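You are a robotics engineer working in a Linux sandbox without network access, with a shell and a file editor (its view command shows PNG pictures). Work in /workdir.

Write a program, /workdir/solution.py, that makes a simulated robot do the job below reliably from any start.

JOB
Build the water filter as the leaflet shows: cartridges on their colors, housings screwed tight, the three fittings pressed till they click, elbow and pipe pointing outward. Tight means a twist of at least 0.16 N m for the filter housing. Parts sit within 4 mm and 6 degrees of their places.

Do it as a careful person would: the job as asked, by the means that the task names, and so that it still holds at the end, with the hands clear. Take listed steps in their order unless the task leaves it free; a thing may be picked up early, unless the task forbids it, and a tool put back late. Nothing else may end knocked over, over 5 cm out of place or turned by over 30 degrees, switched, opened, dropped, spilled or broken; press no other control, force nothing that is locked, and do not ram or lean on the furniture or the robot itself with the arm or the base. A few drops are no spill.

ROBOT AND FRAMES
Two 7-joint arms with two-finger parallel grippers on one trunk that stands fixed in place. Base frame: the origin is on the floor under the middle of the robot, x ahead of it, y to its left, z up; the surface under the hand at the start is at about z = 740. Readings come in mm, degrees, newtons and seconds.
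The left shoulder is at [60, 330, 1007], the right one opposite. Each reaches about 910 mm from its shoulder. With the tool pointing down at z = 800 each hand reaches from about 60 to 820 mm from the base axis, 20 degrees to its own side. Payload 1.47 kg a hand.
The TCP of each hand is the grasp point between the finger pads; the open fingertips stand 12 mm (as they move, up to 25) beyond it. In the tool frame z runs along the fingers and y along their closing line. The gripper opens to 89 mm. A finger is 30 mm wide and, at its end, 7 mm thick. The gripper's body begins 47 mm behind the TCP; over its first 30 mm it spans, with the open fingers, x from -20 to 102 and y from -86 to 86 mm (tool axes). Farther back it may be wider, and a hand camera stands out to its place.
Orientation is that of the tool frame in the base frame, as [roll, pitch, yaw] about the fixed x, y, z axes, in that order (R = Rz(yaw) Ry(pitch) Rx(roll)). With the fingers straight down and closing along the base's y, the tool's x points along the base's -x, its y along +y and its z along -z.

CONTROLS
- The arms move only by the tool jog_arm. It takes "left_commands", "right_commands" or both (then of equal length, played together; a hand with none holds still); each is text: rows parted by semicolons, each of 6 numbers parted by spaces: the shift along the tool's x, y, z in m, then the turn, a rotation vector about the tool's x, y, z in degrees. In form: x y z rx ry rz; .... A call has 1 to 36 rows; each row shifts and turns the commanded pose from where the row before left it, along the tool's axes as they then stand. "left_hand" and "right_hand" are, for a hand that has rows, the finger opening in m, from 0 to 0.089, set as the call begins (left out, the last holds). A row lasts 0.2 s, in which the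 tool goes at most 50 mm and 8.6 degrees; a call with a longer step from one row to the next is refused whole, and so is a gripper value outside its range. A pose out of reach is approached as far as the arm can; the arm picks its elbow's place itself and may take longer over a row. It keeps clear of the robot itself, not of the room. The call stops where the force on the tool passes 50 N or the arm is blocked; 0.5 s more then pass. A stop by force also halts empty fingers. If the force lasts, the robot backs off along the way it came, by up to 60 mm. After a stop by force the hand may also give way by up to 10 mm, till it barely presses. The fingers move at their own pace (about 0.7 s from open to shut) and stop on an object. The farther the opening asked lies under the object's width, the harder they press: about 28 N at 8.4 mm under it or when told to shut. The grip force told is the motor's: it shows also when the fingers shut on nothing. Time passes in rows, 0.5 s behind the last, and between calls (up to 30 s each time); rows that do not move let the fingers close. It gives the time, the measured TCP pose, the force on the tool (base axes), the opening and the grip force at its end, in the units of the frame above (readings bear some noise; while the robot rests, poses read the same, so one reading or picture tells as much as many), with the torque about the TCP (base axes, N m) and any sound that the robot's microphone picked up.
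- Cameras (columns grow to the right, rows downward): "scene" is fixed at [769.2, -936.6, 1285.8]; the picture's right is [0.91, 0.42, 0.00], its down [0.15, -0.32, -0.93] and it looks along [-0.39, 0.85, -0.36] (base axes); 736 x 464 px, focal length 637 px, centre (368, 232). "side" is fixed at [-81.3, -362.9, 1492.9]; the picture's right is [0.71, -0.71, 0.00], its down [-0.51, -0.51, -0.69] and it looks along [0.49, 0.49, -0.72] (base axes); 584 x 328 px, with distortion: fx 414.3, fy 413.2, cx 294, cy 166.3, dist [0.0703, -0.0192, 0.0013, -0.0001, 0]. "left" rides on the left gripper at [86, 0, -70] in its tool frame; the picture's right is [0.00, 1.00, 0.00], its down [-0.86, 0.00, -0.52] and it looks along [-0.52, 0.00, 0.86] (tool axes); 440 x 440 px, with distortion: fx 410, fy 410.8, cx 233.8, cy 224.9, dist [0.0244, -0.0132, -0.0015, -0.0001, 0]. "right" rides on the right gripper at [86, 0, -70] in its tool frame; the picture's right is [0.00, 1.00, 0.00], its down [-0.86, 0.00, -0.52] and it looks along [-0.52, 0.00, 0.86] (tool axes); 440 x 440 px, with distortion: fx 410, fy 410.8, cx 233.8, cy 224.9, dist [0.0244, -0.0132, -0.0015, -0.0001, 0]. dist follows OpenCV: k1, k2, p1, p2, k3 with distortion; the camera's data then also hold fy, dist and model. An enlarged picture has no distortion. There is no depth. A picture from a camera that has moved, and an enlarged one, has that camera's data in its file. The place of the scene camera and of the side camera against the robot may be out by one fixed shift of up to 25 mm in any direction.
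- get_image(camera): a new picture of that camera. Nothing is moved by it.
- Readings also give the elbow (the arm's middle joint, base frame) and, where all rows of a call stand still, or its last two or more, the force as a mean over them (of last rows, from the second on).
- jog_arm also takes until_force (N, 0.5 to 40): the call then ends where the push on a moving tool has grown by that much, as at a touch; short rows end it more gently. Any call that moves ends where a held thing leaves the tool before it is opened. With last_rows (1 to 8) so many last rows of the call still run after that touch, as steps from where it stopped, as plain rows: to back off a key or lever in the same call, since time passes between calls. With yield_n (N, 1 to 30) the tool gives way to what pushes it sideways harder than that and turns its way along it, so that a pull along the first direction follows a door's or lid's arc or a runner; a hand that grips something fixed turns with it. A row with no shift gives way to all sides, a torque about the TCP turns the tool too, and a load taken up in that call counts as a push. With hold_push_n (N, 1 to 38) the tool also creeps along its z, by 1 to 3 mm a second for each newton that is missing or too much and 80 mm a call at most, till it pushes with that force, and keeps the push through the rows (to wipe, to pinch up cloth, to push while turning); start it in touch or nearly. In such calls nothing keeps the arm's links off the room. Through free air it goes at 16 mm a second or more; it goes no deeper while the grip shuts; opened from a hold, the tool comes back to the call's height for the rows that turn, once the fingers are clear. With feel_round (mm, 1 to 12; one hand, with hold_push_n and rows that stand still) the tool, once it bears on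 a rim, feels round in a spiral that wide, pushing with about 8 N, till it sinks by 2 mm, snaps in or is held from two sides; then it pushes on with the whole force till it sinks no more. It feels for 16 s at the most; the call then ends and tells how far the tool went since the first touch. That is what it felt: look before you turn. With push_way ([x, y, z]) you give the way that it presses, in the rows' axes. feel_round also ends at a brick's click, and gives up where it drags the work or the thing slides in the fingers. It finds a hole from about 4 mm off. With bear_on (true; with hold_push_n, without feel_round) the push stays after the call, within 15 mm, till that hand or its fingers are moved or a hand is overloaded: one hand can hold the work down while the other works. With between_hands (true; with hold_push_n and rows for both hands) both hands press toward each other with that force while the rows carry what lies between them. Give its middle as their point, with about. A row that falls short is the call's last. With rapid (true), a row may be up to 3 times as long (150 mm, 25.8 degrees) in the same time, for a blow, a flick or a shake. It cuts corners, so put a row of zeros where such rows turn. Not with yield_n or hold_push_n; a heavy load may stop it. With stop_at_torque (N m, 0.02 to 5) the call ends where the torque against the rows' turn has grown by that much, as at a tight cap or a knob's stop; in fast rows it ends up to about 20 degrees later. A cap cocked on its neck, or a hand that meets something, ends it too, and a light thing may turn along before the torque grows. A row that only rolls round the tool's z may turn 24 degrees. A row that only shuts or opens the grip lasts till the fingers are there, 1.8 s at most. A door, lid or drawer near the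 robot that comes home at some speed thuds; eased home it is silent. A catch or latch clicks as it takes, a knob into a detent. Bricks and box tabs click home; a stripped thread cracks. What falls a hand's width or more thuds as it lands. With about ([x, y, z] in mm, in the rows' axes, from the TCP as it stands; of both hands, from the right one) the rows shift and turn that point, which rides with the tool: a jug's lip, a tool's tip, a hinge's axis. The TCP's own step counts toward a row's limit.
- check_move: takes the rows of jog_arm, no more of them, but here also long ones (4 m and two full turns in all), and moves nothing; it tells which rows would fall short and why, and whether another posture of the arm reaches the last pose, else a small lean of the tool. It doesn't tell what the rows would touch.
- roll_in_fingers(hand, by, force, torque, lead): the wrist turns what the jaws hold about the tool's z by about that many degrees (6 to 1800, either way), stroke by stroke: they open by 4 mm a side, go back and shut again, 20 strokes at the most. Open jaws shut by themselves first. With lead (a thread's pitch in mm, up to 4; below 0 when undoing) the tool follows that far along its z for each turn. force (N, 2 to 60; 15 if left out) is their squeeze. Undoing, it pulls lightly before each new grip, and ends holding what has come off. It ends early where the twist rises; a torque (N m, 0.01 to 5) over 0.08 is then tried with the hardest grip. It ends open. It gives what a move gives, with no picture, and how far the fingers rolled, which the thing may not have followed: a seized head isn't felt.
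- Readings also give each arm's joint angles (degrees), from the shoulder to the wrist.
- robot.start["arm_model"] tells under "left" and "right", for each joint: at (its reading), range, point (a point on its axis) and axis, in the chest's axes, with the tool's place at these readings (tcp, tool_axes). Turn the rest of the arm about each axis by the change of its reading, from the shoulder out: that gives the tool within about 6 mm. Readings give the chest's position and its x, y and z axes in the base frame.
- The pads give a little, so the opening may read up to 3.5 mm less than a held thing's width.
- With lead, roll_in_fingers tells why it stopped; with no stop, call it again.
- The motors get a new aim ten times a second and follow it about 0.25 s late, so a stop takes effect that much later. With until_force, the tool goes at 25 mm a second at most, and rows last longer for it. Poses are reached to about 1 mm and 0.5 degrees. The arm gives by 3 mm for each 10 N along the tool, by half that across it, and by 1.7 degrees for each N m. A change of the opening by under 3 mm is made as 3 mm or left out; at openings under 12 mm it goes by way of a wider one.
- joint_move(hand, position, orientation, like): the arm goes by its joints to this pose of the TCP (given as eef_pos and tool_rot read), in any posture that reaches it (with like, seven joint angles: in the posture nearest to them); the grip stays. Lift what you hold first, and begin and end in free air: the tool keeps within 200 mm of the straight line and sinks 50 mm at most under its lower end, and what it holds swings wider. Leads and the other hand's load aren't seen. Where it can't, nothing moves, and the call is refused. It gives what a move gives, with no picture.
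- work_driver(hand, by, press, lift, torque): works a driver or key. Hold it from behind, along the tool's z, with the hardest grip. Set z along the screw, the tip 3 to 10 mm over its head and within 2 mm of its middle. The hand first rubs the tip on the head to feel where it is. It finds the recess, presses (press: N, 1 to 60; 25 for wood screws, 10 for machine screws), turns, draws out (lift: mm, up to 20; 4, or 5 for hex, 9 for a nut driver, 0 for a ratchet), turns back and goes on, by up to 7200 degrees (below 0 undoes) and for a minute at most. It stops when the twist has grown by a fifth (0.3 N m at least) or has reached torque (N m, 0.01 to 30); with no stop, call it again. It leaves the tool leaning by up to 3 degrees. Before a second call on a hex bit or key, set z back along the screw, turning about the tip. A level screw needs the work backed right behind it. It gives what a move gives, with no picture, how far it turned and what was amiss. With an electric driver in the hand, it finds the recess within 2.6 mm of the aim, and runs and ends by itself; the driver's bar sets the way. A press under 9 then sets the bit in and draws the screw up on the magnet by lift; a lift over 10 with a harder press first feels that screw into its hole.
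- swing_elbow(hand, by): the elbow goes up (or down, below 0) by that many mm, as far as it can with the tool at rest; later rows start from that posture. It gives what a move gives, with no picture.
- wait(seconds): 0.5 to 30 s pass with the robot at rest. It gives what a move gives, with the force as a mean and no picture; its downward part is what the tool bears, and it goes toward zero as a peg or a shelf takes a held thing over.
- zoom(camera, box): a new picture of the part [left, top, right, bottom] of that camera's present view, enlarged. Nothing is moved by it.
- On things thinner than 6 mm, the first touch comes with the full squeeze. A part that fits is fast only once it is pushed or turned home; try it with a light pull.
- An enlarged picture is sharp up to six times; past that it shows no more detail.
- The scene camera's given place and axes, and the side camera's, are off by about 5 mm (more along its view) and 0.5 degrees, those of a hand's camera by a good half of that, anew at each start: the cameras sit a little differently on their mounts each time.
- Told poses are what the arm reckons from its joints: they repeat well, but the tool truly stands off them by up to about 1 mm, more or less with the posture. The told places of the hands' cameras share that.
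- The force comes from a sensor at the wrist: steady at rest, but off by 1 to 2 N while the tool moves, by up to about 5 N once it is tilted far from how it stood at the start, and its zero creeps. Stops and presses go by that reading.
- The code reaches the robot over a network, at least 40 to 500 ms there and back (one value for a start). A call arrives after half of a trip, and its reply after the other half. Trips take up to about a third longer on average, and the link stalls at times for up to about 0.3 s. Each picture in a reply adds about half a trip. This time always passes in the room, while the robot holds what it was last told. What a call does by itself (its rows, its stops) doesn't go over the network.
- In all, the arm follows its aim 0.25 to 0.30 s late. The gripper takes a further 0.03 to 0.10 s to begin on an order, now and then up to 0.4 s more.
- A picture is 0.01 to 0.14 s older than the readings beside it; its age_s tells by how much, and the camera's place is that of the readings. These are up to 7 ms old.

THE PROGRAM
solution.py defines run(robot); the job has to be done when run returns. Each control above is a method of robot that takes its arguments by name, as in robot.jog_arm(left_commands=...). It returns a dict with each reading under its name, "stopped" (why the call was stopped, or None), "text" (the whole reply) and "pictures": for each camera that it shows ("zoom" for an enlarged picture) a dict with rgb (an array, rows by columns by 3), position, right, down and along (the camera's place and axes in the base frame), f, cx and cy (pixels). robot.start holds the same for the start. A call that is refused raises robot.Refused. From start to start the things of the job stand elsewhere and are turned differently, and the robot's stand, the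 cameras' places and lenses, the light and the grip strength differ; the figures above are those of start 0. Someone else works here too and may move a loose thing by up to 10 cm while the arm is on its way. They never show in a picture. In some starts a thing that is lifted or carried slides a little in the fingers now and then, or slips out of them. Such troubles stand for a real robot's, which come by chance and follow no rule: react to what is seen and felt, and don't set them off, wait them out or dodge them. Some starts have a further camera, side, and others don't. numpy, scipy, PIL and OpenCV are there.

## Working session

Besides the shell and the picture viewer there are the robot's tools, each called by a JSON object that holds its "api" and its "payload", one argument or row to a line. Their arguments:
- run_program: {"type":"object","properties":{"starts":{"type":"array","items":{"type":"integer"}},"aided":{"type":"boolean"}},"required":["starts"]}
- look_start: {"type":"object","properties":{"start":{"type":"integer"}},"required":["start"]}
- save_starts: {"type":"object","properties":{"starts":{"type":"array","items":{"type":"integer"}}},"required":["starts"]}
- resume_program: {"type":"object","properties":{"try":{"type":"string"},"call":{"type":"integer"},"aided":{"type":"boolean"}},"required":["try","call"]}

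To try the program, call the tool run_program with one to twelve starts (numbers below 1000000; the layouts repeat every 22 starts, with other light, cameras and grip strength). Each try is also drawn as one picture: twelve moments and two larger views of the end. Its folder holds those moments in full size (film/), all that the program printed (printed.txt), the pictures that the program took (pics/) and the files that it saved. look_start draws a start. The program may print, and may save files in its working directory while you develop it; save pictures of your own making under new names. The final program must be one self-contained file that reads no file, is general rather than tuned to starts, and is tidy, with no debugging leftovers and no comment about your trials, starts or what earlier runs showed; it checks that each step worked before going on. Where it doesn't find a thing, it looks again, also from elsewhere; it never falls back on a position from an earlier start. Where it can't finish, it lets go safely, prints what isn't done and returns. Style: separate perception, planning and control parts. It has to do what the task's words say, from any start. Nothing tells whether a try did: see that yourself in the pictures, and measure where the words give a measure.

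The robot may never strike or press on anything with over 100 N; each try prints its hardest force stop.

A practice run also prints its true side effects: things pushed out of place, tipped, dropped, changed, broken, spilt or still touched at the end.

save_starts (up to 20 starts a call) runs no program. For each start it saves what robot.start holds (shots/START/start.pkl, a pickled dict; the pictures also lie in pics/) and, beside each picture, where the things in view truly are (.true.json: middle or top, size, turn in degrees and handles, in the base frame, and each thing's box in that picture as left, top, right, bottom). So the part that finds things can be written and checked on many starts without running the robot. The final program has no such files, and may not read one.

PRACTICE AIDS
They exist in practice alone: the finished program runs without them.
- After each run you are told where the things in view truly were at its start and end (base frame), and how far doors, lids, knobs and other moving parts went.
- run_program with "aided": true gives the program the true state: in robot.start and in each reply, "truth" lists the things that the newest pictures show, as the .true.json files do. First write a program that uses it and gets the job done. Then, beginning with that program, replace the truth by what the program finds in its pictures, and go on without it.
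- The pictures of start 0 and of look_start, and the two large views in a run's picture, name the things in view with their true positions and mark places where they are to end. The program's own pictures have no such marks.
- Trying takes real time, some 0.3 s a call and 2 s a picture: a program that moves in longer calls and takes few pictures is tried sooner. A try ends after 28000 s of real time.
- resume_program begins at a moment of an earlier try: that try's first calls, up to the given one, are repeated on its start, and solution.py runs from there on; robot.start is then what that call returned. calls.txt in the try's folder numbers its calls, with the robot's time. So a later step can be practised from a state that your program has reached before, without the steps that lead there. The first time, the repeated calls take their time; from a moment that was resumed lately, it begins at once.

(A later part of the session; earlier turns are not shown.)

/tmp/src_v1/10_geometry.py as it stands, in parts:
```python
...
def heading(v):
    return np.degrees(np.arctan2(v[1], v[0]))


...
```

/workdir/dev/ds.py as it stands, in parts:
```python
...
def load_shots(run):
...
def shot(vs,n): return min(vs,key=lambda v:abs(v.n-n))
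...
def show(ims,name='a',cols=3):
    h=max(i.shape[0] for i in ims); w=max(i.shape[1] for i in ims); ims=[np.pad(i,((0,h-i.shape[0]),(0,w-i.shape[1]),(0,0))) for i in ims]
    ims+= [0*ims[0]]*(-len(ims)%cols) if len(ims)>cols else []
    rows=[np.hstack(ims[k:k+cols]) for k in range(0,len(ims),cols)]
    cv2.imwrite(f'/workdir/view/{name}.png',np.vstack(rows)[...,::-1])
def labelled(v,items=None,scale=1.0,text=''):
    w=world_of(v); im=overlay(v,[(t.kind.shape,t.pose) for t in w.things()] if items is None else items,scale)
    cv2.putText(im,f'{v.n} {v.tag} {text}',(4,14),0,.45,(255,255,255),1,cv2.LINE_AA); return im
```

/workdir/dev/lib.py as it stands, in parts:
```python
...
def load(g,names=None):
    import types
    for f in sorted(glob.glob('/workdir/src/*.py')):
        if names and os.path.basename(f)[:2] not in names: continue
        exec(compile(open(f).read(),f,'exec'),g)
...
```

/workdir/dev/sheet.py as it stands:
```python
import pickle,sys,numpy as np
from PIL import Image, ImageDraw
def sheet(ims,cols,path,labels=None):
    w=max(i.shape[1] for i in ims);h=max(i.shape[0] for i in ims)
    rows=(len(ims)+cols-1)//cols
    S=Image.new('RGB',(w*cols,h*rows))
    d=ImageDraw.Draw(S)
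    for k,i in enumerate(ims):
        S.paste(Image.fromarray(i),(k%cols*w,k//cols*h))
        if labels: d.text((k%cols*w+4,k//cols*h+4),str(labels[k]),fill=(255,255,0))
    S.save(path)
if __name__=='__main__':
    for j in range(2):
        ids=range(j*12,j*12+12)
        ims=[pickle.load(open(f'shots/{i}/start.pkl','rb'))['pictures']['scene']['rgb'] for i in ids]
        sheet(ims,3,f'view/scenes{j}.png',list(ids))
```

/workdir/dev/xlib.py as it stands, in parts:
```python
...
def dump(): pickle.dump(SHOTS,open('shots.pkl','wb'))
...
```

```bash
cd /workdir && cat dev/debug.py dev/ds.py dev/lib.py dev/lg.sh dev/t_plan.py; ls runs
```

```text
# ---- development instrumentation (not part of the final program)
import pickle as _pickle, time as _time, traceback as _tb
np.set_printoptions(precision=1, suppress=True, linewidth=200)
SHOTS=[]; STATE={'job':None,'tag':'','n':0,'truth':None,'sum':[],'after':None}; _LOG=open('log.txt','w')
def _t(): return f"[{STATE['n']}|{STATE['job'].rig.reading.get('time_s',0):.0f}]"
def log(*a): print(_t(),*a,file=_LOG,flush=True)
def note(s): STATE['sum'].append(s)
_call=Rig.call
def _logged_call(self,control,**a):
    try: r=_call(self,control,**a)
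    except Refusal as e: log('   REFUSED',str(e)[:150]); note('ref'); raise
    STATE['n']+=1
    if r.get('truth') is not None: STATE['truth']=r['truth']
    hand=a.get('hand') or ('left' if 'left_commands' in a else 'right' if 'right_commands' in a else None)
    if r.get('heard'): note(str(r['heard']))
    if hand and (control!='joint_move' or r.get('stopped') or r.get('heard')):
        arm=self.arms[hand=='right']; opts={k:v for k,v in a.items() if not k.endswith('commands') and k not in('hand','push_way','position','orientation','like')}
        ex={k:v for k,v in r.items() if not k.startswith(('left','right','chest','text','pictures','truth','time','stopped ')) and v is not None}
        log('   .',control[:4],opts,arm.pose[:3,3],'F',arm.force,'M',arm.torque.round(2).tolist(),'o',arm.opening,str(ex)[:330].replace("the force on the tool changed by as much as was asked; the commanded pose now lies ","TOUCH "))
    elif r.get('heard'): log('   heard',r['heard'])
    if STATE['after']: STATE['after'](self,control,a,r)
    return r
Rig.call=_logged_call
_look=Arm.look
def _logged_look(self,*a):
    v=_look(self,*a); w=STATE['job'].world
    SHOTS.append(dict(n=STATE['n'],tag=STATE['tag'],hand=self.hand,rgb=cv2.imencode('.png',v.rgb)[1],focal=v.focal,centre=v.centre,tool=v.tool,opening=v.opening,correction=self.camera.correction,grey=self.camera.grey,
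        world=[(t.kind.name,t.pose,t.mounted) for t in (w.board,w.holder,w.leaflet,w.base,*w.parts)],truth=STATE['truth'],load=self.load and w.parts.index(self.load)))
    return v
Arm.look=_logged_look
def _near(kind,pose):
    tr=[t for t in STATE['truth'] or [] if all(w in t['name'] for w in kind.name.split())]
    if not tr or pose is None: return ''
    m=apply(pose,kind.shape.middle); t=min(tr,key=lambda t:np.linalg.norm(m-t['centre']))
    return f"true{t['centre']} tilt{t.get('tilt')} yaw{t.get('yaw')}"
def _step(a,b,kind):
    if a is None or b is None: return ''
    d=difference(b,a,kind.shape.middle); return f"d{d[:3]} r{np.degrees(d[3:])}"
_track=track
def track(world,thing,views):
    r,p=_track(world,thing,views); log('  track',thing.kind.name,f'{r:.2f}',apply(p,thing.kind.shape.middle),_step(thing.pose,p,thing.kind),_near(thing.kind,p)); return r,p
_track_mounted=track_mounted
def track_mounted(world,thing,seat,views):
    r,p=_track_mounted(world,thing,seat,views); log('  mounted',thing.kind.name,f'{r:.2f}',apply(p,thing.kind.shape.middle),_step(seat,p,thing.kind),f'head{heading(p[:3,0]):.1f}',_near(thing.kind,p)); return r,p
_detect=detect
def detect(world,thing,views,search):
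    t0=_time.process_time(); r,p=_detect(world,thing,views,search); log('  detect',thing.kind.name,f'{r:.2f}',None if p is None else (apply(p,thing.kind.shape.middle),p[2,:3].round(2).tolist()),f'{_time.process_time()-t0:.0f}s'); return r,p
_fit_held=fit_held
def fit_held(kind,pose,view,*a,**k):
    p=_fit_held(kind,pose,view,*a,**k); T=inverse(view.tool); log('  held',kind.name,f'{edge_support(kind.shape,p,[view])[0]:.2f}',apply(p,kind.shape.middle),'in tool',_step(T@pose,T@p,kind),_near(kind,p))
    if mismatch(kind,pose,p)>3: note(f'slid{mismatch(kind,pose,p):.0f}')
    return p
def _wrap(cls,name,describe,short=None):
    f=getattr(cls,name)
    def g(self,*a,**k):
        old=STATE['tag']; STATE['tag']=name; log(name.upper(),describe(*a,**k))
        if short: note(short(*a,**k))
        try: return f(self,*a,**k)
        except Setback as e:
            if not hasattr(e,'told'): log('SETBACK',e); e.told=True; note(f"<<{STATE['n']}:{str(e)[:60]}>>")
            raise
        finally: STATE['tag']=old
    setattr(cls,name,g)
def _reach(r): return f"{r.arm.hand} tilt{r.grasp.tilt:.0f} w{r.grasp.width:.0f} h{r.grasp.pose[2,3]:.0f} play{r.grasp.play} c{r.cost:.1f} at{r.tool[:3,3]} z{r.tool[:3,2].round(2).tolist()} q{np.degrees(r.joints).round().astype(int)}"
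def _to(m): return '' if m.target.entry and not m.target.any_heading else '~' if m.target.entry else '>S' if m.target.pose[2,2]>.5 else '>L'
_wrap(Hands,'carry',lambda th,m:f"{th.kind.name} {_to(m)} cost {m.cost:.1f}",lambda th,m:f"{th.kind.name[:3]}{_to(m)}{m.pick.arm.hand[0].upper()}{m.pick.grasp.tilt:.0f}")
_wrap(Hands,'approach',lambda th,r,*a,**k:_reach(r))
_wrap(Hands,'place',lambda r,t,*a,**k:_reach(r))
_wrap(Hands,'_lower',lambda a,p,t,search:'',None)
for _n in ('screw','press','align'): _wrap(Hands,_n,lambda th,*a,**k:th.kind.name,lambda th,*a,_n=_n,**k:_n[:3].upper())
_wrap(Hands,'put_aside',lambda a:'',lambda a:'ASIDE'); _wrap(Scout,'review',lambda:'',lambda:'REVIEW')
_wrap(Scout,'locate',lambda th,*a,**k:th.kind.name,lambda th,*a,**k:'LOC-'+th.kind.name[:3])
_wrap(Job,'advance',lambda s:s.kind.name); _wrap(Job,'prepare',lambda:'')
_low=Hands._lower
def _lower(self,arm,pose,target,search):
    ok=_low(self,arm,pose,target,search); m=arm.pose[2,3]-(pose@arm.grasp.pose)[2,3]; log('  lowered',ok,f'missing {m:.1f}')
    if not ok: note(f'miss{m:.0f}')
    return ok
Hands._lower=_lower
_tig=Hands._tighten
def _tighten(self,*a):
    d,t=_tig(self,*a); log('  stroke',f'{d:.0f} {t:.2f}')
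    if t>.1: note(f"{STATE['job'].steps[0].part.wound-d:.0f}/{t:.2f}")
    return d,t
Hands._tighten=_tighten
_colours=socket_colours
def socket_colours(*a):
    c=_colours(*a); log('colours',c)
    if c!=('white','black','orange'): note(str(c))
    return c
def run(robot):
    t0=_time.time(); job=STATE['job']=Job(robot)
    try: job.build()
    except Exception: print(_tb.format_exc()[-1200:])
    finally:
        _pickle.dump(SHOTS,open('shots.pkl','wb')); log('END real',round(_time.time()-t0),'cpu',round(_time.process_time()),'pics',len(SHOTS))
        print(' '.join(STATE['sum']),f'| real {_time.time()-t0:.0f} cpu {_time.process_time():.0f}')
import sys; sys.path.insert(0,'/workdir/dev'); import lib,pickle,json,glob,time; lib.load(globals())
from sheet import sheet
np.set_printoptions(precision=1, suppress=True, linewidth=170); cv2.setNumThreads(1)
def load_views(path):
    cams={h:Camera() for h in HANDS}; out=[]
    for tag,h,d in pickle.load(open(path,'rb')):
        if 'lens' in d:
            pic=dict(rgb=d['rgb'],f=d['focal'][0],fy=d['focal'][1],cx=d['centre'][0]+.5,cy=d['centre'][1]+.5,dist=d['lens'])
        else: pic=d['picture']
        v=View(pic,cams[h],d['tool'],d['opening']); v.tag=tag; v.hand=h
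        out.append(v)
    return out,cams
def overlay(v,items,scale=1.5,gamma=0.8):
    im=cv2.resize((255*(v.rgb/255.)**gamma).astype('u1'),None,fx=scale,fy=scale,interpolation=cv2.INTER_CUBIC)
    for k,(shape,pose) in enumerate(items):
        p,_=shape.edges(apply(inverse(pose),v.eye)); p=apply(pose,p); p=p[v.shows(p)]
        for u in (v.project(p)[0]+.5)*scale-.5: cv2.circle(im,tuple(int(round(x*8)) for x in u),6,[(255,0,255),(0,255,255),(255,255,0)][k%3],-1,cv2.LINE_AA,3)
    return im
def rect(v,o,ex,ey,ur,vr,s,g=5):
    u=np.arange(*ur,1/s); w=np.arange(*vr,1/s); U,V=np.meshgrid(u,w)
    im=cv2.remap(v.rgb,v.project(np.array(o)+U[...,None]*np.array(ex)+V[...,None]*np.array(ey))[0].astype('f4'),None,cv2.INTER_CUBIC)
    im=(255*(im/255.)**0.7).astype('u1')
    for a in range(-600,600,g):
        x=int(round((a-u[0])*s))
        if a%(2*g)==0: cv2.putText(im,str(a),(x-10,12),0,0.38,(255,255,0)); cv2.putText(im,str(a),(0,int((a-w[0])*s)+3),0,0.38,(255,255,0))
        for b in range(-600,600,g): cv2.circle(im,(x,int(round((b-w[0])*s))),1,(255,0,0),-1)
    return im
def true_things(start):
    out=[]
    for s in (start%22,start%22+22):
        for f in glob.glob(f'/workdir/shots/{s}/pics/*.true.json'):
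            for t in json.load(open(f))['things']:
                if not any(o['name']==t['name'] and np.linalg.norm(np.subtract(o['centre'],t['centre']))<10 for o in out): out.append(t)
    return out
def true_of(start,name): return [t for t in true_things(start) if all(w in t['name'] for w in name.split()) and (name=='leaflet' or 'leaflet' not in t['name'])]
DATA=sorted(glob.glob('/workdir/runs/009_start*/shots.pkl'))+sorted(glob.glob('/workdir/runs/008_start*/shots.pkl'))
def start_of(path): return int(path.split('start')[-1].split('/')[0])
def pmap(f,items):
    import multiprocessing as mp
    with mp.get_context('fork').Pool(2) as p:
        for r in p.imap(f,items): yield r
KINDS={k.name:k for k in [BOARD,LEAFLET,BASE,*PARTS]}
def load_world(s):
    w=World(); free=[w.board,w.leaflet,w.base,*w.parts]
    for name,pose in pickle.load(open(f'/workdir/dev/world_{s}.pkl','rb')):
        if name=='holder': continue
        t=next(t for t in free if t.kind.name==name and t.pose is None); w.put(t,pose)
    return w
def survey_views(s):
    vs,cams=load_views([p for p in DATA if start_of(p)==s][0]); vs=[v for v in vs if v.tag=='survey']
    for h in HANDS: calibrate(cams[h],[v for v in vs if v.hand==h])
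    return vs
def closeup(vs,P,items,half=90,size=400):
    v=min(vs,key=lambda v:np.linalg.norm(v.project(np.array(P,float))[0]-[233,190])); sc=size/2/half
    im=overlay(v,items,sc); c=((v.project(np.array(P,float))[0]+.5)*sc).astype(int)
    return np.pad(im,((size,size),(size,size),(0,0)))[c[1]+size//2:c[1]+size*3//2,c[0]+size//2:c[0]+size*3//2]
def load_shots(run):
    out=[]
    for d in pickle.load(open(f'/workdir/runs/{run}/shots.pkl','rb')):
        cam=Camera(); cam.correction=d['correction']; cam.grey=d['grey']
        v=View(dict(rgb=cv2.imdecode(d['rgb'],1),f=d['focal'],cx=d['centre'][0]+.5,cy=d['centre'][1]+.5),cam,d['tool'],d['opening'])
        v.n,v.tag,v.hand,v.truth,v.state,v.load=d['n'],d['tag'],d['hand'],d['truth'],d['world'],d.get('load'); out.append(v)
    for h in HANDS:
        last=[v for v in out if v.hand==h][-1].camera
        for v in out:
            if v.hand==h and not v.camera.correction[:3,3].any(): v.camera=last
    return out
def shot(vs,n): return min(vs,key=lambda v:abs(v.n-n))
def world_of(v):
    w=World()
    for t,(name,pose,seat) in zip((w.board,w.holder,w.leaflet,w.base,*w.parts),v.state): t.pose,t.mounted=pose,seat is not None and seat is not False
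    return w
def show(ims,name='a',cols=3):
    h=max(i.shape[0] for i in ims); w=max(i.shape[1] for i in ims); ims=[np.pad(i,((0,h-i.shape[0]),(0,w-i.shape[1]),(0,0))) for i in ims]
    ims+= [0*ims[0]]*(-len(ims)%cols) if len(ims)>cols else []
    rows=[np.hstack(ims[k:k+cols]) for k in range(0,len(ims),cols)]
    cv2.imwrite(f'/workdir/view/{name}.png',np.vstack(rows)[...,::-1])
def labelled(v,items=None,scale=1.0,text=''):
    w=world_of(v); im=overlay(v,[(t.kind.shape,t.pose) for t in w.things()] if items is None else items,scale)
    cv2.putText(im,f'{v.n} {v.tag} {text}',(4,14),0,.45,(255,255,255),1,cv2.LINE_AA); return im
import glob,os,sys
def source(names=None):
    fs=sorted(glob.glob('/workdir/src/*.py'))
    if names: fs=[f for f in fs if os.path.basename(f)[:2] in names]
    return ''.join(open(f).read() for f in fs)
def load(g,names=None):
    import types
    for f in sorted(glob.glob('/workdir/src/*.py')):
        if names and os.path.basename(f)[:2] not in names: continue
        exec(compile(open(f).read(),f,'exec'),g)
if __name__=='__main__':
    s=source()
    for e in sys.argv[1:]: s+='\n'+open(e).read()
    open('/workdir/solution.py','w').write(s.rstrip('\n')+'\n'); compile(s,'solution.py','exec'); print(len(s.splitlines()),'lines')
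#!/bin/bash
# usage: lg.sh run_dir from_call to_call
grep '^\[' runs/$1/log.txt | awk -F'[][|]' -v a=$2 -v b=$3 '$2>=a && $2<=b' | sed -e "s/'stopped': //; s/stopped in row//; s/ (left hand)//; s/ (right hand)//; s/'until_force'/uf/; s/'left_hand'/L/; s/'right_hand'/R/; s/00000000[0-9]*//; s/99999999[0-9]*//; s/  */ /g; s/\[ /[/g" | cut -c1-${4:-230}
import os; os.environ['OMP_NUM_THREADS']=os.environ['OPENBLAS_NUM_THREADS']='1'
exec(open('/workdir/dev/ds.py').read())
class FakeArm:
    def __init__(s,hand,st):
        chest=make_pose(np.array(st["chest axes"]).T,st["chest position"]); s.hand=hand; s.chain=Chain(st['arm_model'][hand],chest)
        side=1 if hand=='left' else -1
        s.parking=s.chain.postures((shift(290,side*440,1120)@turn(Z,180+side*25)@FINGERS_DOWN)[None])[0][0]; s.joints=s.parking
st=pickle.load(open('/workdir/shots/0/start.pkl','rb'))
def sim(w,name):
    arms=[FakeArm(h,st) for h in HANDS]; P=Planner(w,arms); line=f'{name}: '; t0=time.time()
    for stp in leaflet_steps(('white','black','orange')):
        kind=stp.kind; goal=replace(stp.target,pose=w.base.pose@stp.target.pose)
        cands=sorted([p for p in w.parts if p.kind is kind and not p.mounted],key=lambda p:np.linalg.norm(p.middle-goal.pose[:3,3]))
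        for step in range(4):
            t1=time.time()
            for th in cands:
                m=P.plan(th,goal)
                if m: break
            if not m: line+=f'{kind.name[:3]}:NONE '; th.pose=goal.pose; break
            cands=[th]; arm=m.pick.arm; ch=arm.chain
            if P.active not in (None,arm): P.active.joints=P.active.parking
            P.active=arm
            q=ch.follow(m.pick.joints,(m.pick.tool@shift(0,0,-APPROACH))[None])[0][0]
            a=route(ch,P.room(arm),arm.joints,q,m.pick.grasp.opening)
            q0=ch.follow(m.pick.joints,(shift(0,0,45)@m.pick.tool)[None])[0][0]; q1=ch.follow(m.place.joints,(shift(0,0,m.target.entry+20)@m.place.tool)[None])[0][0]
            b=route(ch,P.room(arm,(th,)),q0,q1,m.pick.grasp.width,apply(inverse(m.pick.grasp.pose),kind.shape.points))
            arm.joints=ch.follow(m.place.joints,(m.place.tool@shift(0,0,-APPROACH))[None])[0][0]
            th.pose=m.place.pose
            tag='' if m.target is goal else '~' if m.target.entry else '>'+('S' if th.pose[2,2]>.5 else 'L')
            line+=f'{kind.name[:3]}{tag}{arm.hand[0].upper()}{m.pick.grasp.tilt:.0f}c{m.cost:.0f}{"" if a is not None and b is not None else "[NOROUTE]"}{f"({time.time()-t1:.0f}s)" if time.time()-t1>8 else ""} '
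            if m.target.entry: break
        else: line+='LOOP '; th.pose=goal.pose
        th.mounted=True
        for k in range(5):
            if kind.round or abs(wrap(heading(goal.pose[:3,0])-heading(th.pose[:3,0])))<3: break
            f=P.turning(th,P.way_round(th,goal.pose))
            if not f: line+='turn:NONE '; break
            line+=f'turn{f[0].grasp.tilt:.0f}/{f[1]:.0f} '; th.pose=turn(Z,f[1],th.pose[:3,3])@th.pose
        if kind is HOUSING:
            t1=time.time(); f=P.turning(th,-STROKE); line+=f'scr{f[0].grasp.tilt:.0f}/{-f[1]:.0f}({time.time()-t1:.0f}s) ' if f else 'scr:NONE '
        th.pose=goal.pose
        if kind in (KNOB,ELBOW,PIPE):
            b=P.pressing(th); line+=f'press{b.grasp.tilt:.0f}c{b.cost:.0f} ' if b else 'press:NONE '
    return line+f't={time.time()-t0:.0f}'
def one(s): return sim(load_world(s),s)
if __name__=='__main__':
    for l in pmap(one,[int(a) for a in sys.argv[1:]] or [start_of(p) for p in DATA if start_of(p) not in (22,23,25)]): print(l,flush=True)
003_start0
004_start0
005_start0
006_start7
007_start7
008_start22
008_start23
008_start24
008_start25
009_start44
009_start45
009_start47
009_start48
009_start49
009_start50
009_start52
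009_start53
009_start54
009_start56
009_start57
009_start58
010_start0
010_start1
010_start7
011_start7
012_start0
013_start0
014_start1
014_start2
```

```bash
cd /workdir && cat runs/014_start1/printed.txt | cut -c1-2500 | sort | uniq -c | sort -rn | head -20; echo; grep -v '^\[[0-9|]*\]    \.' runs/014_start1/log.txt | awk -F'[][|]' '$2>=215' | cut -c1-190 | head -120
```

```text
     20 Setback: no hand gets at the housing.
      2 Setback: the base isn't where it was.
      1 risL0 risL0 risL0 miss15 slid7 whiL0 blaL0 oraL0 miss11 houL45 <<173:the housing isn't where it was>> LOC-hou houL45 miss7 SCR 1071/0.26 houL90 slid11 <<257:the base isn't where it was>> ASIDE LOC-bas houL45 ref ref <<291:the base isn't where it was>> ASIDE LOC-bas houL0 SCR 1072/0.27 LOC-hou <<368:no hand gets at the housing>> LOC-hou <<374:no hand gets at the housing>> LOC-hou <<380:no hand gets at the housing>> LOC-hou <<386:no hand gets at the housing>> LOC-hou <<392:no hand gets at the housing>> LOC-hou <<398:no hand gets at the housing>> LOC-hou <<404:no hand gets at the housing>> LOC-hou <<410:no hand gets at the housing>> LOC-hou <<416:no hand gets at the housing>> LOC-hou <<422:no hand gets at the housing>> LOC-hou <<428:no hand gets at the housing>> LOC-hou <<434:no hand gets at the housing>> LOC-hou <<440:no hand gets at the housing>> LOC-hou <<446:no hand gets at the housing>> LOC-hou <<452:no hand gets at the housing>> LOC-hou <<458:no hand gets at the housing>> LOC-hou <<464:no hand gets at the housing>> LOC-hou <<470:no hand gets at the housing>> LOC-hou <<476:no hand gets at the housing>> LOC-hou <<482:no hand gets at the housing>> | real 1249 cpu 104
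      1 Setback: the housing isn't where it was.
      1 Not done: housing, knob, elbow, pipe.

[219|455]   stroke -300 0.05
[224|476]   stroke -300 -0.05
[229|500]   stroke -300 -0.04
[238|524]   stroke -171 0.26
[242|529]   mounted housing 0.68 [310.7   5.5 839.3] d[-0.1  0.1  0.3] r[ 1.  -0.2  0. ] head-88.1 true[311.0, 5.0, 839.0] tilt0 yaw100.0
[242|529] ADVANCE housing
[242|529] ADVANCE housing
[242|529] CARRY housing  cost 4.5
[242|529] APPROACH left tilt90 w34 h111 play7.0 c0.0 at[390.3 512.5 791. ] z[0.0, 0.0, -1.0] q[ -29    2    0  148    0   30 -135]
[247|538]   track housing 0.68 [375.1 459.1 780.6] d[0.6 0.3 0. ] r[-0.1  0.  -0.2] true[375.0, 459.0, 780.0] tilt90 yaw163.0
[252|548] PLACE left tilt90 w34 h111 play7.0 c2.1 at[363.3  85.4 901.3] z[-0.96, -0.29, -0.0] q[ 16  49  -2  87  41 127  26]
[257|557]   held housing 0.68 [358.8  84.7 937.8] in tool d[ 1.3 -0.3 -6.1] r[-0.   5.5  0.3] true[357.0, 85.0, 939.0] tilt5 yaw-73.0
[257|557]   track base 0.00 [376.1  70.  774.5] d[0. 0. 0.] r[0. 0. 0.] true[376.0, 70.0, 774.0] tilt0 yaw61.0
[257|557] SETBACK the base isn't where it was
[257|557] PUT_ASIDE 
[257|557] PLACE left tilt95 w34 h112 play7.0 c0.0 at[481.4 390.3 790.3] z[-0.09, 0.0, -1.0] q[ -8  13   0 133  -1  40  -7]
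[262|565]   held housing 0.70 [537.7 391.2 800.3] in tool d[-0.3 -0.3  0.1] r[-0.  -0.4 -0.7] true[537.0, 391.0, 799.0] tilt90 yaw-89.0
[262|565] _LOWER 
[266|572]   lowered True missing 1.2
[268|576] ADVANCE housing
[268|576] LOCATE base
[275|586]   detect base 0.53 (array([375.4,  70.4, 774.5]), [-0.0, 0.0, 1.0]) 1s
[275|586] CARRY housing  cost 1.3
[275|586] APPROACH left tilt45 w57 h88 play7.0 c0.6 at[504.6 390.5 785.8] z[0.71, -0.0, -0.71] q[ 26  34 -44 157 -31 -56  26]
[280|596]   track housing 0.62 [537.9 389.8 780.5] d[-0.2 -0.9 -0. ] r[ 0.   0.  -0.1] true[538.0, 390.0, 781.0] tilt90 yaw-90.0
[285|606] PLACE left tilt45 w57 h88 play7.0 c0.2 at[352.4  88.1 878.7] z[0.02, -0.71, -0.71] q[ 39 -16 -15 157  69  38  58]
[285|606]    REFUSED joint_move was refused: it found no way there; nothing moved
[285|606]    REFUSED joint_move was refused: it found no way there; nothing moved
[291|616]   held housing 0.69 [352.1  83.2 938.8] in tool d[-0.1  0.  -0.1] r[ 0.   0.2 -0. ] true[352.0, 83.0, 939.0] tilt0 yaw2.0
[291|616]   track base 0.33 [374.8  69.4 774.5] d[-0.6 -1.   0. ] r[-0.   0.  -0.1] true[376.0, 70.0, 774.0] tilt0 yaw61.0
[291|616] SETBACK the base isn't where it was
[291|616] PUT_ASIDE 
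[291|616] PLACE left tilt45 w58 h89 play7.0 c0.0 at[533.9 393.2 840.9] z[0.61, -0.36, -0.7] q[  1   6 -16 141  95  32  51]
[295|621]   held housing 0.67 [538.4 390.5 827.1] in tool d[-0.4 -0.1  0. ] r[-0.  -0.2  0.1] true[538.0, 391.0, 827.0] tilt0 yaw60.0
[295|621] _LOWER 
[299|628]   lowered True missing 0.3
[301|632] ADVANCE housing
[301|632] LOCATE base
[309|643]   detect base 0.41 (array([375. ,  70.1, 774.5]), [-0.0, 0.0, 1.0]) 1s
[309|643] CARRY housing  cost 0.6
[309|643] APPROACH left tilt0 w57 h83 play7.0 c0.0 at[538.1 390.6 835.4] z[0.0, 0.0, -1.0] q[ -7  13   0 124   0  43  -7]
[313|650]   track housing 0.54 [537.9 390.3 807. ] d[-0.2 -0.2  0. ] r[-0.   0.   5.8] true[538.0, 391.0, 807.0] tilt0 yaw60.0
[318|661] PLACE left tilt0 w57 h83 play7.0 c0.2 at[352.2  82.5 873.7] z[-0.0, -0.0, -1.0] q[ 40  -9   0 143   0  46 -48]
[322|666]   held housing 0.73 [352.1  81.7 939. ] in tool d[ 0.3 -0.   0. ] r[-0.1 -0.4  0. ] true[352.0, 83.0, 939.0] tilt0 yaw-34.0
[322|666]   track base 0.68 [375.3  70.2 774.5] d[0.2 0.  0. ] r[ 0.  0. -0.] true[376.0, 70.0, 774.0] tilt0 yaw61.0
[322|666] _LOWER 
[326|678]   lowered True missing 0.7
[330|683]   mounted housing 0.63 [352.1  83.  845.7] d[-0.2  0.5  0.4] r[0.7 0.2 0. ] head91.4 true[352.0, 83.0, 845.0] tilt0 yaw-35.0
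[330|683] ADVANCE housing
[330|683] SCREW housing
[330|683] APPROACH left tilt0 w57 h83 play7.0 c0.2 at[352.3  82.7 874.1] z[-0.0, 0.01, -1.0] q[ 40  -8   0 142   0  46 132]
[333|690]   mounted housing 0.68 [352.1  83.4 845.8] d[-0.3  0.4  0.2] r[-0.8 -0.1  0.1] head-88.5 true[352.0, 83.0, 845.0] tilt0 yaw-35.0
[338|708]   stroke -300 -0.04
[343|731]   stroke -300 0.03
[348|751]   stroke -300 0.02
[357|774]   stroke -172 0.27
[361|779]   mounted housing 0.63 [352.3  83.2 839.2] d[ 0.2 -0.2  0.2] r[ 0.8 -0.   1.1] head-87.4 true[352.0, 83.0, 839.0] tilt0 yaw-27.0
[361|779] ADVANCE housing
[361|779] ADVANCE housing
[361|779] LOCATE housing
[368|789]   mounted housing 0.05 [394.7 159.7 845.3] d[ 0.3 -0.2  0. ] r[ 0.  -0.3  0. ] head61.5 true[352.0, 83.0, 839.0] tilt0 yaw-27.0
[368|789]   detect housing 0.66 (array([405.7, 255.2, 781.2]), [1.0, -0.0, 0.01]) 1s
[368|789] SETBACK no hand gets at the housing
[368|789] ADVANCE housing
[368|789] LOCATE housing
[374|798]   mounted housing 0.05 [394.5 159.7 845.4] d[ 0.2 -0.3  0.1] r[-0.   0.1 -0. ] head61.5 true[352.0, 83.0, 839.0] tilt0 yaw-27.0
[374|798]   detect housing 0.66 (array([405.4, 255.4, 781.6]), [1.0, -0.0, 0.02]) 1s
[374|798] SETBACK no hand gets at the housing
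[374|798] ADVANCE housing
[374|798] LOCATE housing
[380|807]   mounted housing 0.04 [394.6 160.  845.4] d[ 0.3 -0.   0.1] r[ 0.1 -0.   0. ] head61.5 true[352.0, 83.0, 839.0] tilt0 yaw-27.0
[380|807]   detect housing 0.67 (array([405.3, 255.2, 781.8]), [1.0, -0.0, 0.01]) 1s
[380|807] SETBACK no hand gets at the housing
[380|807] ADVANCE housing
[380|807] LOCATE housing
[386|816]   mounted housing 0.05 [394.6 159.6 845.4] d[ 0.2 -0.3  0.1] r[-0.1 -0.2 -0. ] head61.5 true[352.0, 83.0, 839.0] tilt0 yaw-27.0
[386|816]   detect housing 0.63 (array([405.6, 255.1, 781.3]), [1.0, -0.0, 0.02]) 1s
[386|816] SETBACK no hand gets at the housing
[386|816] ADVANCE housing
[386|816] LOCATE housing
[392|826]   mounted housing 0.05 [394.5 159.9 845.4] d[ 0.2 -0.   0.1] r[ 0.1 -0.4  0. ] head61.5 true[352.0, 83.0, 839.0] tilt0 yaw-27.0
[392|826]   detect housing 0.65 (array([405.4, 255.2, 781.8]), [1.0, -0.01, 0.02]) 1s
[392|826] SETBACK no hand gets at the housing
[392|826] ADVANCE housing
[392|826] LOCATE housing
[398|835]   mounted housing 0.04 [394.8 159.7 845.4] d[ 0.5 -0.3  0.1] r[-0.  0. -0.] head61.5 true[352.0, 83.0, 839.0] tilt0 yaw-27.0
[398|835]   detect housing 0.65 (array([405.4, 255.4, 780.5]), [1.0, 0.0, 0.0]) 1s
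[398|835] SETBACK no hand gets at the housing
[398|835] ADVANCE housing
[398|835] LOCATE housing
[404|844]   mounted housing 0.05 [394.6 159.7 845.4] d[ 0.2 -0.3  0.1] r[ 0.   0.1 -0. ] head61.5 true[352.0, 83.0, 839.0] tilt0 yaw-27.0
[404|844]   detect housing 0.64 (array([405.4, 255.4, 781.8]), [1.0, -0.0, 0.01]) 1s
[404|844] SETBACK no hand gets at the housing
[404|844] ADVANCE housing
[404|844] LOCATE housing
[410|853]   mounted housing 0.05 [394.8 159.7 845.4] d[ 0.5 -0.2  0.1] r[-0.1 -0.   0. ] head61.5 true[352.0, 83.0, 839.0] tilt0 yaw-27.0
[410|853]   detect housing 0.67 (array([405.7, 255.4, 780.8]), [1.0, -0.0, 0.01]) 1s
[410|853] SETBACK no hand gets at the housing
[410|853] ADVANCE housing
[410|853] LOCATE housing
[416|862]   mounted housing 0.05 [394.8 159.5 845.4] d[ 0.5 -0.4  0.1] r[-0.1 -0.  -0. ] head61.4 true[352.0, 83.0, 839.0] tilt0 yaw-27.0
[416|862]   detect housing 0.66 (array([405.4, 255. , 781.5]), [1.0, -0.01, 0.01]) 1s
[416|862] SETBACK no hand gets at the housing
[416|862] ADVANCE housing
[416|862] LOCATE housing
[422|872]   mounted housing 0.05 [394.7 159.7 845.4] d[ 0.4 -0.2  0.1] r[ 0.1 -0.3 -0. ] head61.5 true[352.0, 83.0, 839.0] tilt0 yaw-27.0
[422|872]   detect housing 0.64 (array([405.8, 255.1, 781.4]), [1.0, -0.0, 0.03]) 1s
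[422|872] SETBACK no hand gets at the housing
[422|872] ADVANCE housing
[422|872] LOCATE housing
[428|881]   mounted housing 0.05 [394.8 159.8 845.4] d[ 0.5 -0.1  0.1] r[-0.  -0.1 -0. ] head61.5 true[352.0, 83.0, 839.0] tilt0 yaw-27.0
[428|881]   detect housing 0.65 (array([405.4, 255.6, 781.3]), [1.0, -0.0, 0.01]) 1s
[428|881] SETBACK no hand gets at the housing
[428|881] ADVANCE housing
[428|881] LOCATE housing
[434|890]   mounted housing 0.05 [394.7 159.8 845.4] d[ 0.4 -0.1  0.1] r[ 0.1 -0.3  0. ] head61.5 true[352.0, 83.0, 839.0] tilt0 yaw-27.0
[434|890]   detect housing 0.63 (array([405.6, 255.8, 780.5]), [1.0, 0.0, -0.0]) 1s
[434|890] SETBACK no hand gets at the housing
[434|890] ADVANCE housing
[434|890] LOCATE housing
```

```bash
cd /workdir && cat > /tmp/a.py <<'E'
exec(open('/workdir/dev/ds.py').read())
vs=load_shots('014_start1')
ims=[labelled(shot(vs,n),scale=1.1) for n in (257,291,305,309,364,368)]
show(ims)
v=shot(vs,368); pickle.dump([(n,p) for n,p,m in v.state if p is not None],open('/tmp/st368.pkl','wb'))
for n,p,m in v.state: print(n,None if p is None else (p[:3,3],p[:3,2].round(2).tolist(),round(heading(p[:3,0]))),m)
E
python3 /tmp/a.py
```

```text
board (array([430.9,  68. , 752. ]), [0.0, -0.0, 1.0], -91) False
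holder (array([ 364.2, -230.6,  752. ]), [0.0, -0.0, 1.0], -91) False
leaflet (array([679.3,  34.2, 740. ]), [-0.0, -0.0, 1.0], -84) False
base (array([375.3,  70.2, 784. ]), [0.0, 0.0, 1.0], 61) False
housing (array([309.7,   6.3, 784.3]), [-0.0, -0.01, 1.0], -88) True
housing (array([352.1,  83.8, 784.2]), [0.0, -0.01, 1.0], -87) True
housing (array([369.9, 296.9, 792.1]), [0.67, -0.74, -0.0], -51) False
riser (array([352.9,  82.5, 767.9]), [-0.01, -0.01, 1.0], 166) True
riser (array([394.1, 159.7, 767.9]), [0.0, -0.0, 1.0], -168) True
riser (array([310.6,   6.2, 768. ]), [-0.0, -0.01, 1.0], 147) True
knob (array([536.6, -60. , 752. ]), [0.0, 0.0, 1.0], -2) False
elbow (array([559.6, 239.4, 764. ]), [-0.48, 0.88, -0.0], 29) False
orange cartridge (array([394.5, 160.1, 783.6]), [-0.0, 0.01, 1.0], -93) True
black cartridge (array([352.6,  83.2, 783.7]), [-0.0, -0.0, 1.0], -83) True
white cartridge (array([311.3,   5. , 783.8]), [-0.0, 0.0, 1.0], -104) True
pipe (array([ 440.8, -263.2,  765.3]), [0.85, 0.52, -0.07], 121) False
```

View /workdir/view/a.png

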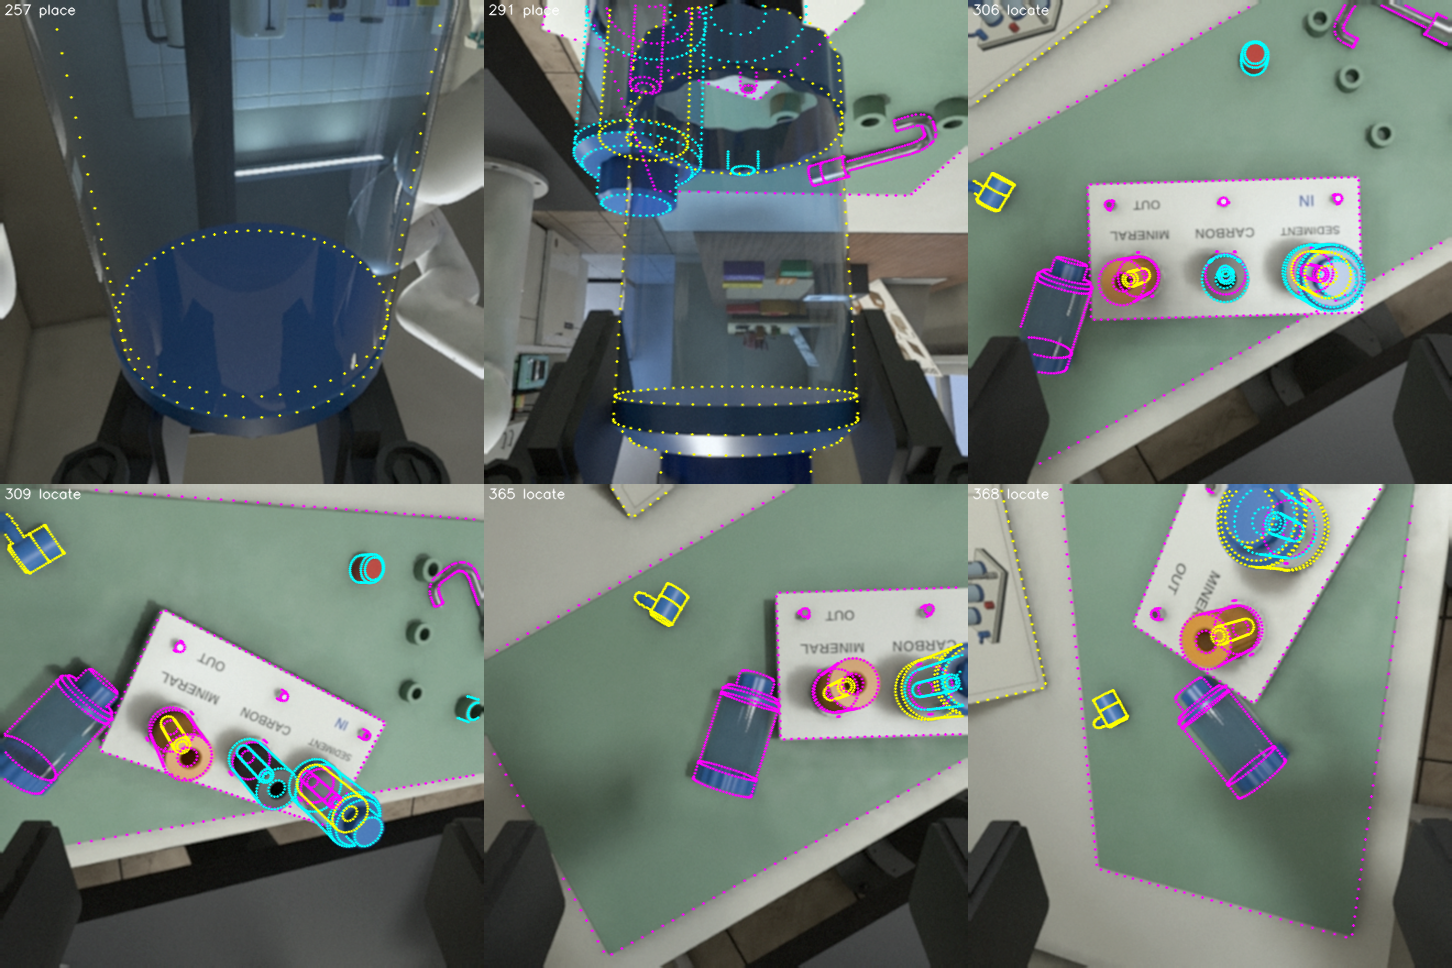

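```bash
cd /workdir && grep -v '^\[[0-9|]*\]    \.' runs/014_start1/log.txt | grep -i 'hous\|SETB' | awk -F'[][|]' '$2<=215' | cut -c1-200; python3 - <<'E'
import json,glob
for t in json.load(open('/workdir/shots/1/pics/000_scene.true.json' if glob.glob('/workdir/shots/1/pics/000_scene.true.json') else glob.glob('/workdir/shots/1/pics/*scene*.true.json')[0]))['things']:
    print(t['name'],t['centre'],t.get('yaw'),t.get('tilt'))
E
ls runs/014_start1
```

```text
[26|44]   detect housing 0.72 (array([ 549.4, -291. ,  780.5]), [1.0, 0.0, -0.0]) 3s
[26|44]   detect housing 0.72 (array([374.6, 458.8, 780.5]), [1.0, 0.0, 0.0]) 3s
[26|44]   detect housing 0.69 (array([391.1, 322.7, 780.5]), [1.0, 0.0, 0.0]) 3s
[168|346] ADVANCE housing
[168|346] CARRY housing  cost 1.1
[173|353]   track housing 0.02 [389.8 322.9 780.5] d[-1.3  0.3 -0. ] r[0.  0.  3.4] true[407.0, 256.0, 781.0] tilt90 yaw42.0
[173|353] SETBACK the housing isn't where it was
[173|353] ADVANCE housing
[173|353] LOCATE housing
[180|363]   mounted housing 0.00 [310.7   5.2 845.3] d[0. 0. 0.] r[0. 0. 0.] head61.5 true[407.0, 256.0, 781.0] tilt90 yaw42.0
[180|363]   detect housing 0.69 (array([406.6, 255.9, 779.9]), [1.0, -0.0, -0.0]) 1s
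[180|363] CARRY housing  cost 1.0
[185|375]   track housing 0.64 [ 548.8 -291.5  780.5] d[-0.7 -0.5  0. ] r[ 0.1  0.  -0.2] true[549.0, -291.0, 780.0] tilt90 yaw-170.0
[194|392]   held housing 0.70 [310.8   4.9 939.3] in tool d[-0.5 -0.1  0. ] r[-0.   0.9  0.1] true[311.0, 5.0, 939.0] tilt0 yaw92.0
[201|407]   held housing 0.70 [311.1   5.1 939.7] in tool d[-0.2 -0.   0.3] r[ 0.   0.9 -0.1] true[311.0, 6.0, 939.0] tilt1 yaw92.0
[209|424]   mounted housing 0.62 [311.4   5.1 845. ] d[-0.   0.2 -0.3] r[-0.2  0.2  0.1] head-178.1 true[311.0, 5.0, 845.0] tilt0 yaw91.0
[209|424] ADVANCE housing
[209|424] SCREW housing
[214|435]   mounted housing 0.69 [310.7   5.3 845.4] d[-0.7  0.1  0.4] r[-0.2 -0.2  0. ] head-88.1 true[311.0, 5.0, 845.0] tilt0 yaw91.0
water filter base [376.0, 70.0, 774.0] 62.0 0
riser tube [536.0, -140.0, 786.0] -91.0 0
white sediment cartridge [590.0, 376.0, 792.0] -160.0 0
riser tube [467.0, -138.0, 786.0] -91.0 0
black carbon cartridge [548.0, 174.0, 792.0] 95.0 0
riser tube [397.0, -137.0, 786.0] -91.0 0
orange mineral cartridge [584.0, 435.0, 792.0] -178.0 0
filter housing [392.0, 323.0, 780.0] 74.0 90
filter housing [375.0, 459.0, 780.0] 163.0 90
filter housing [549.0, -291.0, 780.0] -170.0 90
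inlet elbow [561.0, 260.0, 762.0] -150.0 90
red flow knob [536.0, -60.0, 764.0] 83.0 0
outlet pipe [484.0, -208.0, 761.0] 121.0 94
green kit board [431.0, 67.0, 757.0] -91.0 0
water filter leaflet [775.0, 45.0, 873.0] -84.0 0
calls.txt
film
film.png
log.txt
pics
printed.txt
shots.pkl
solution.py
```

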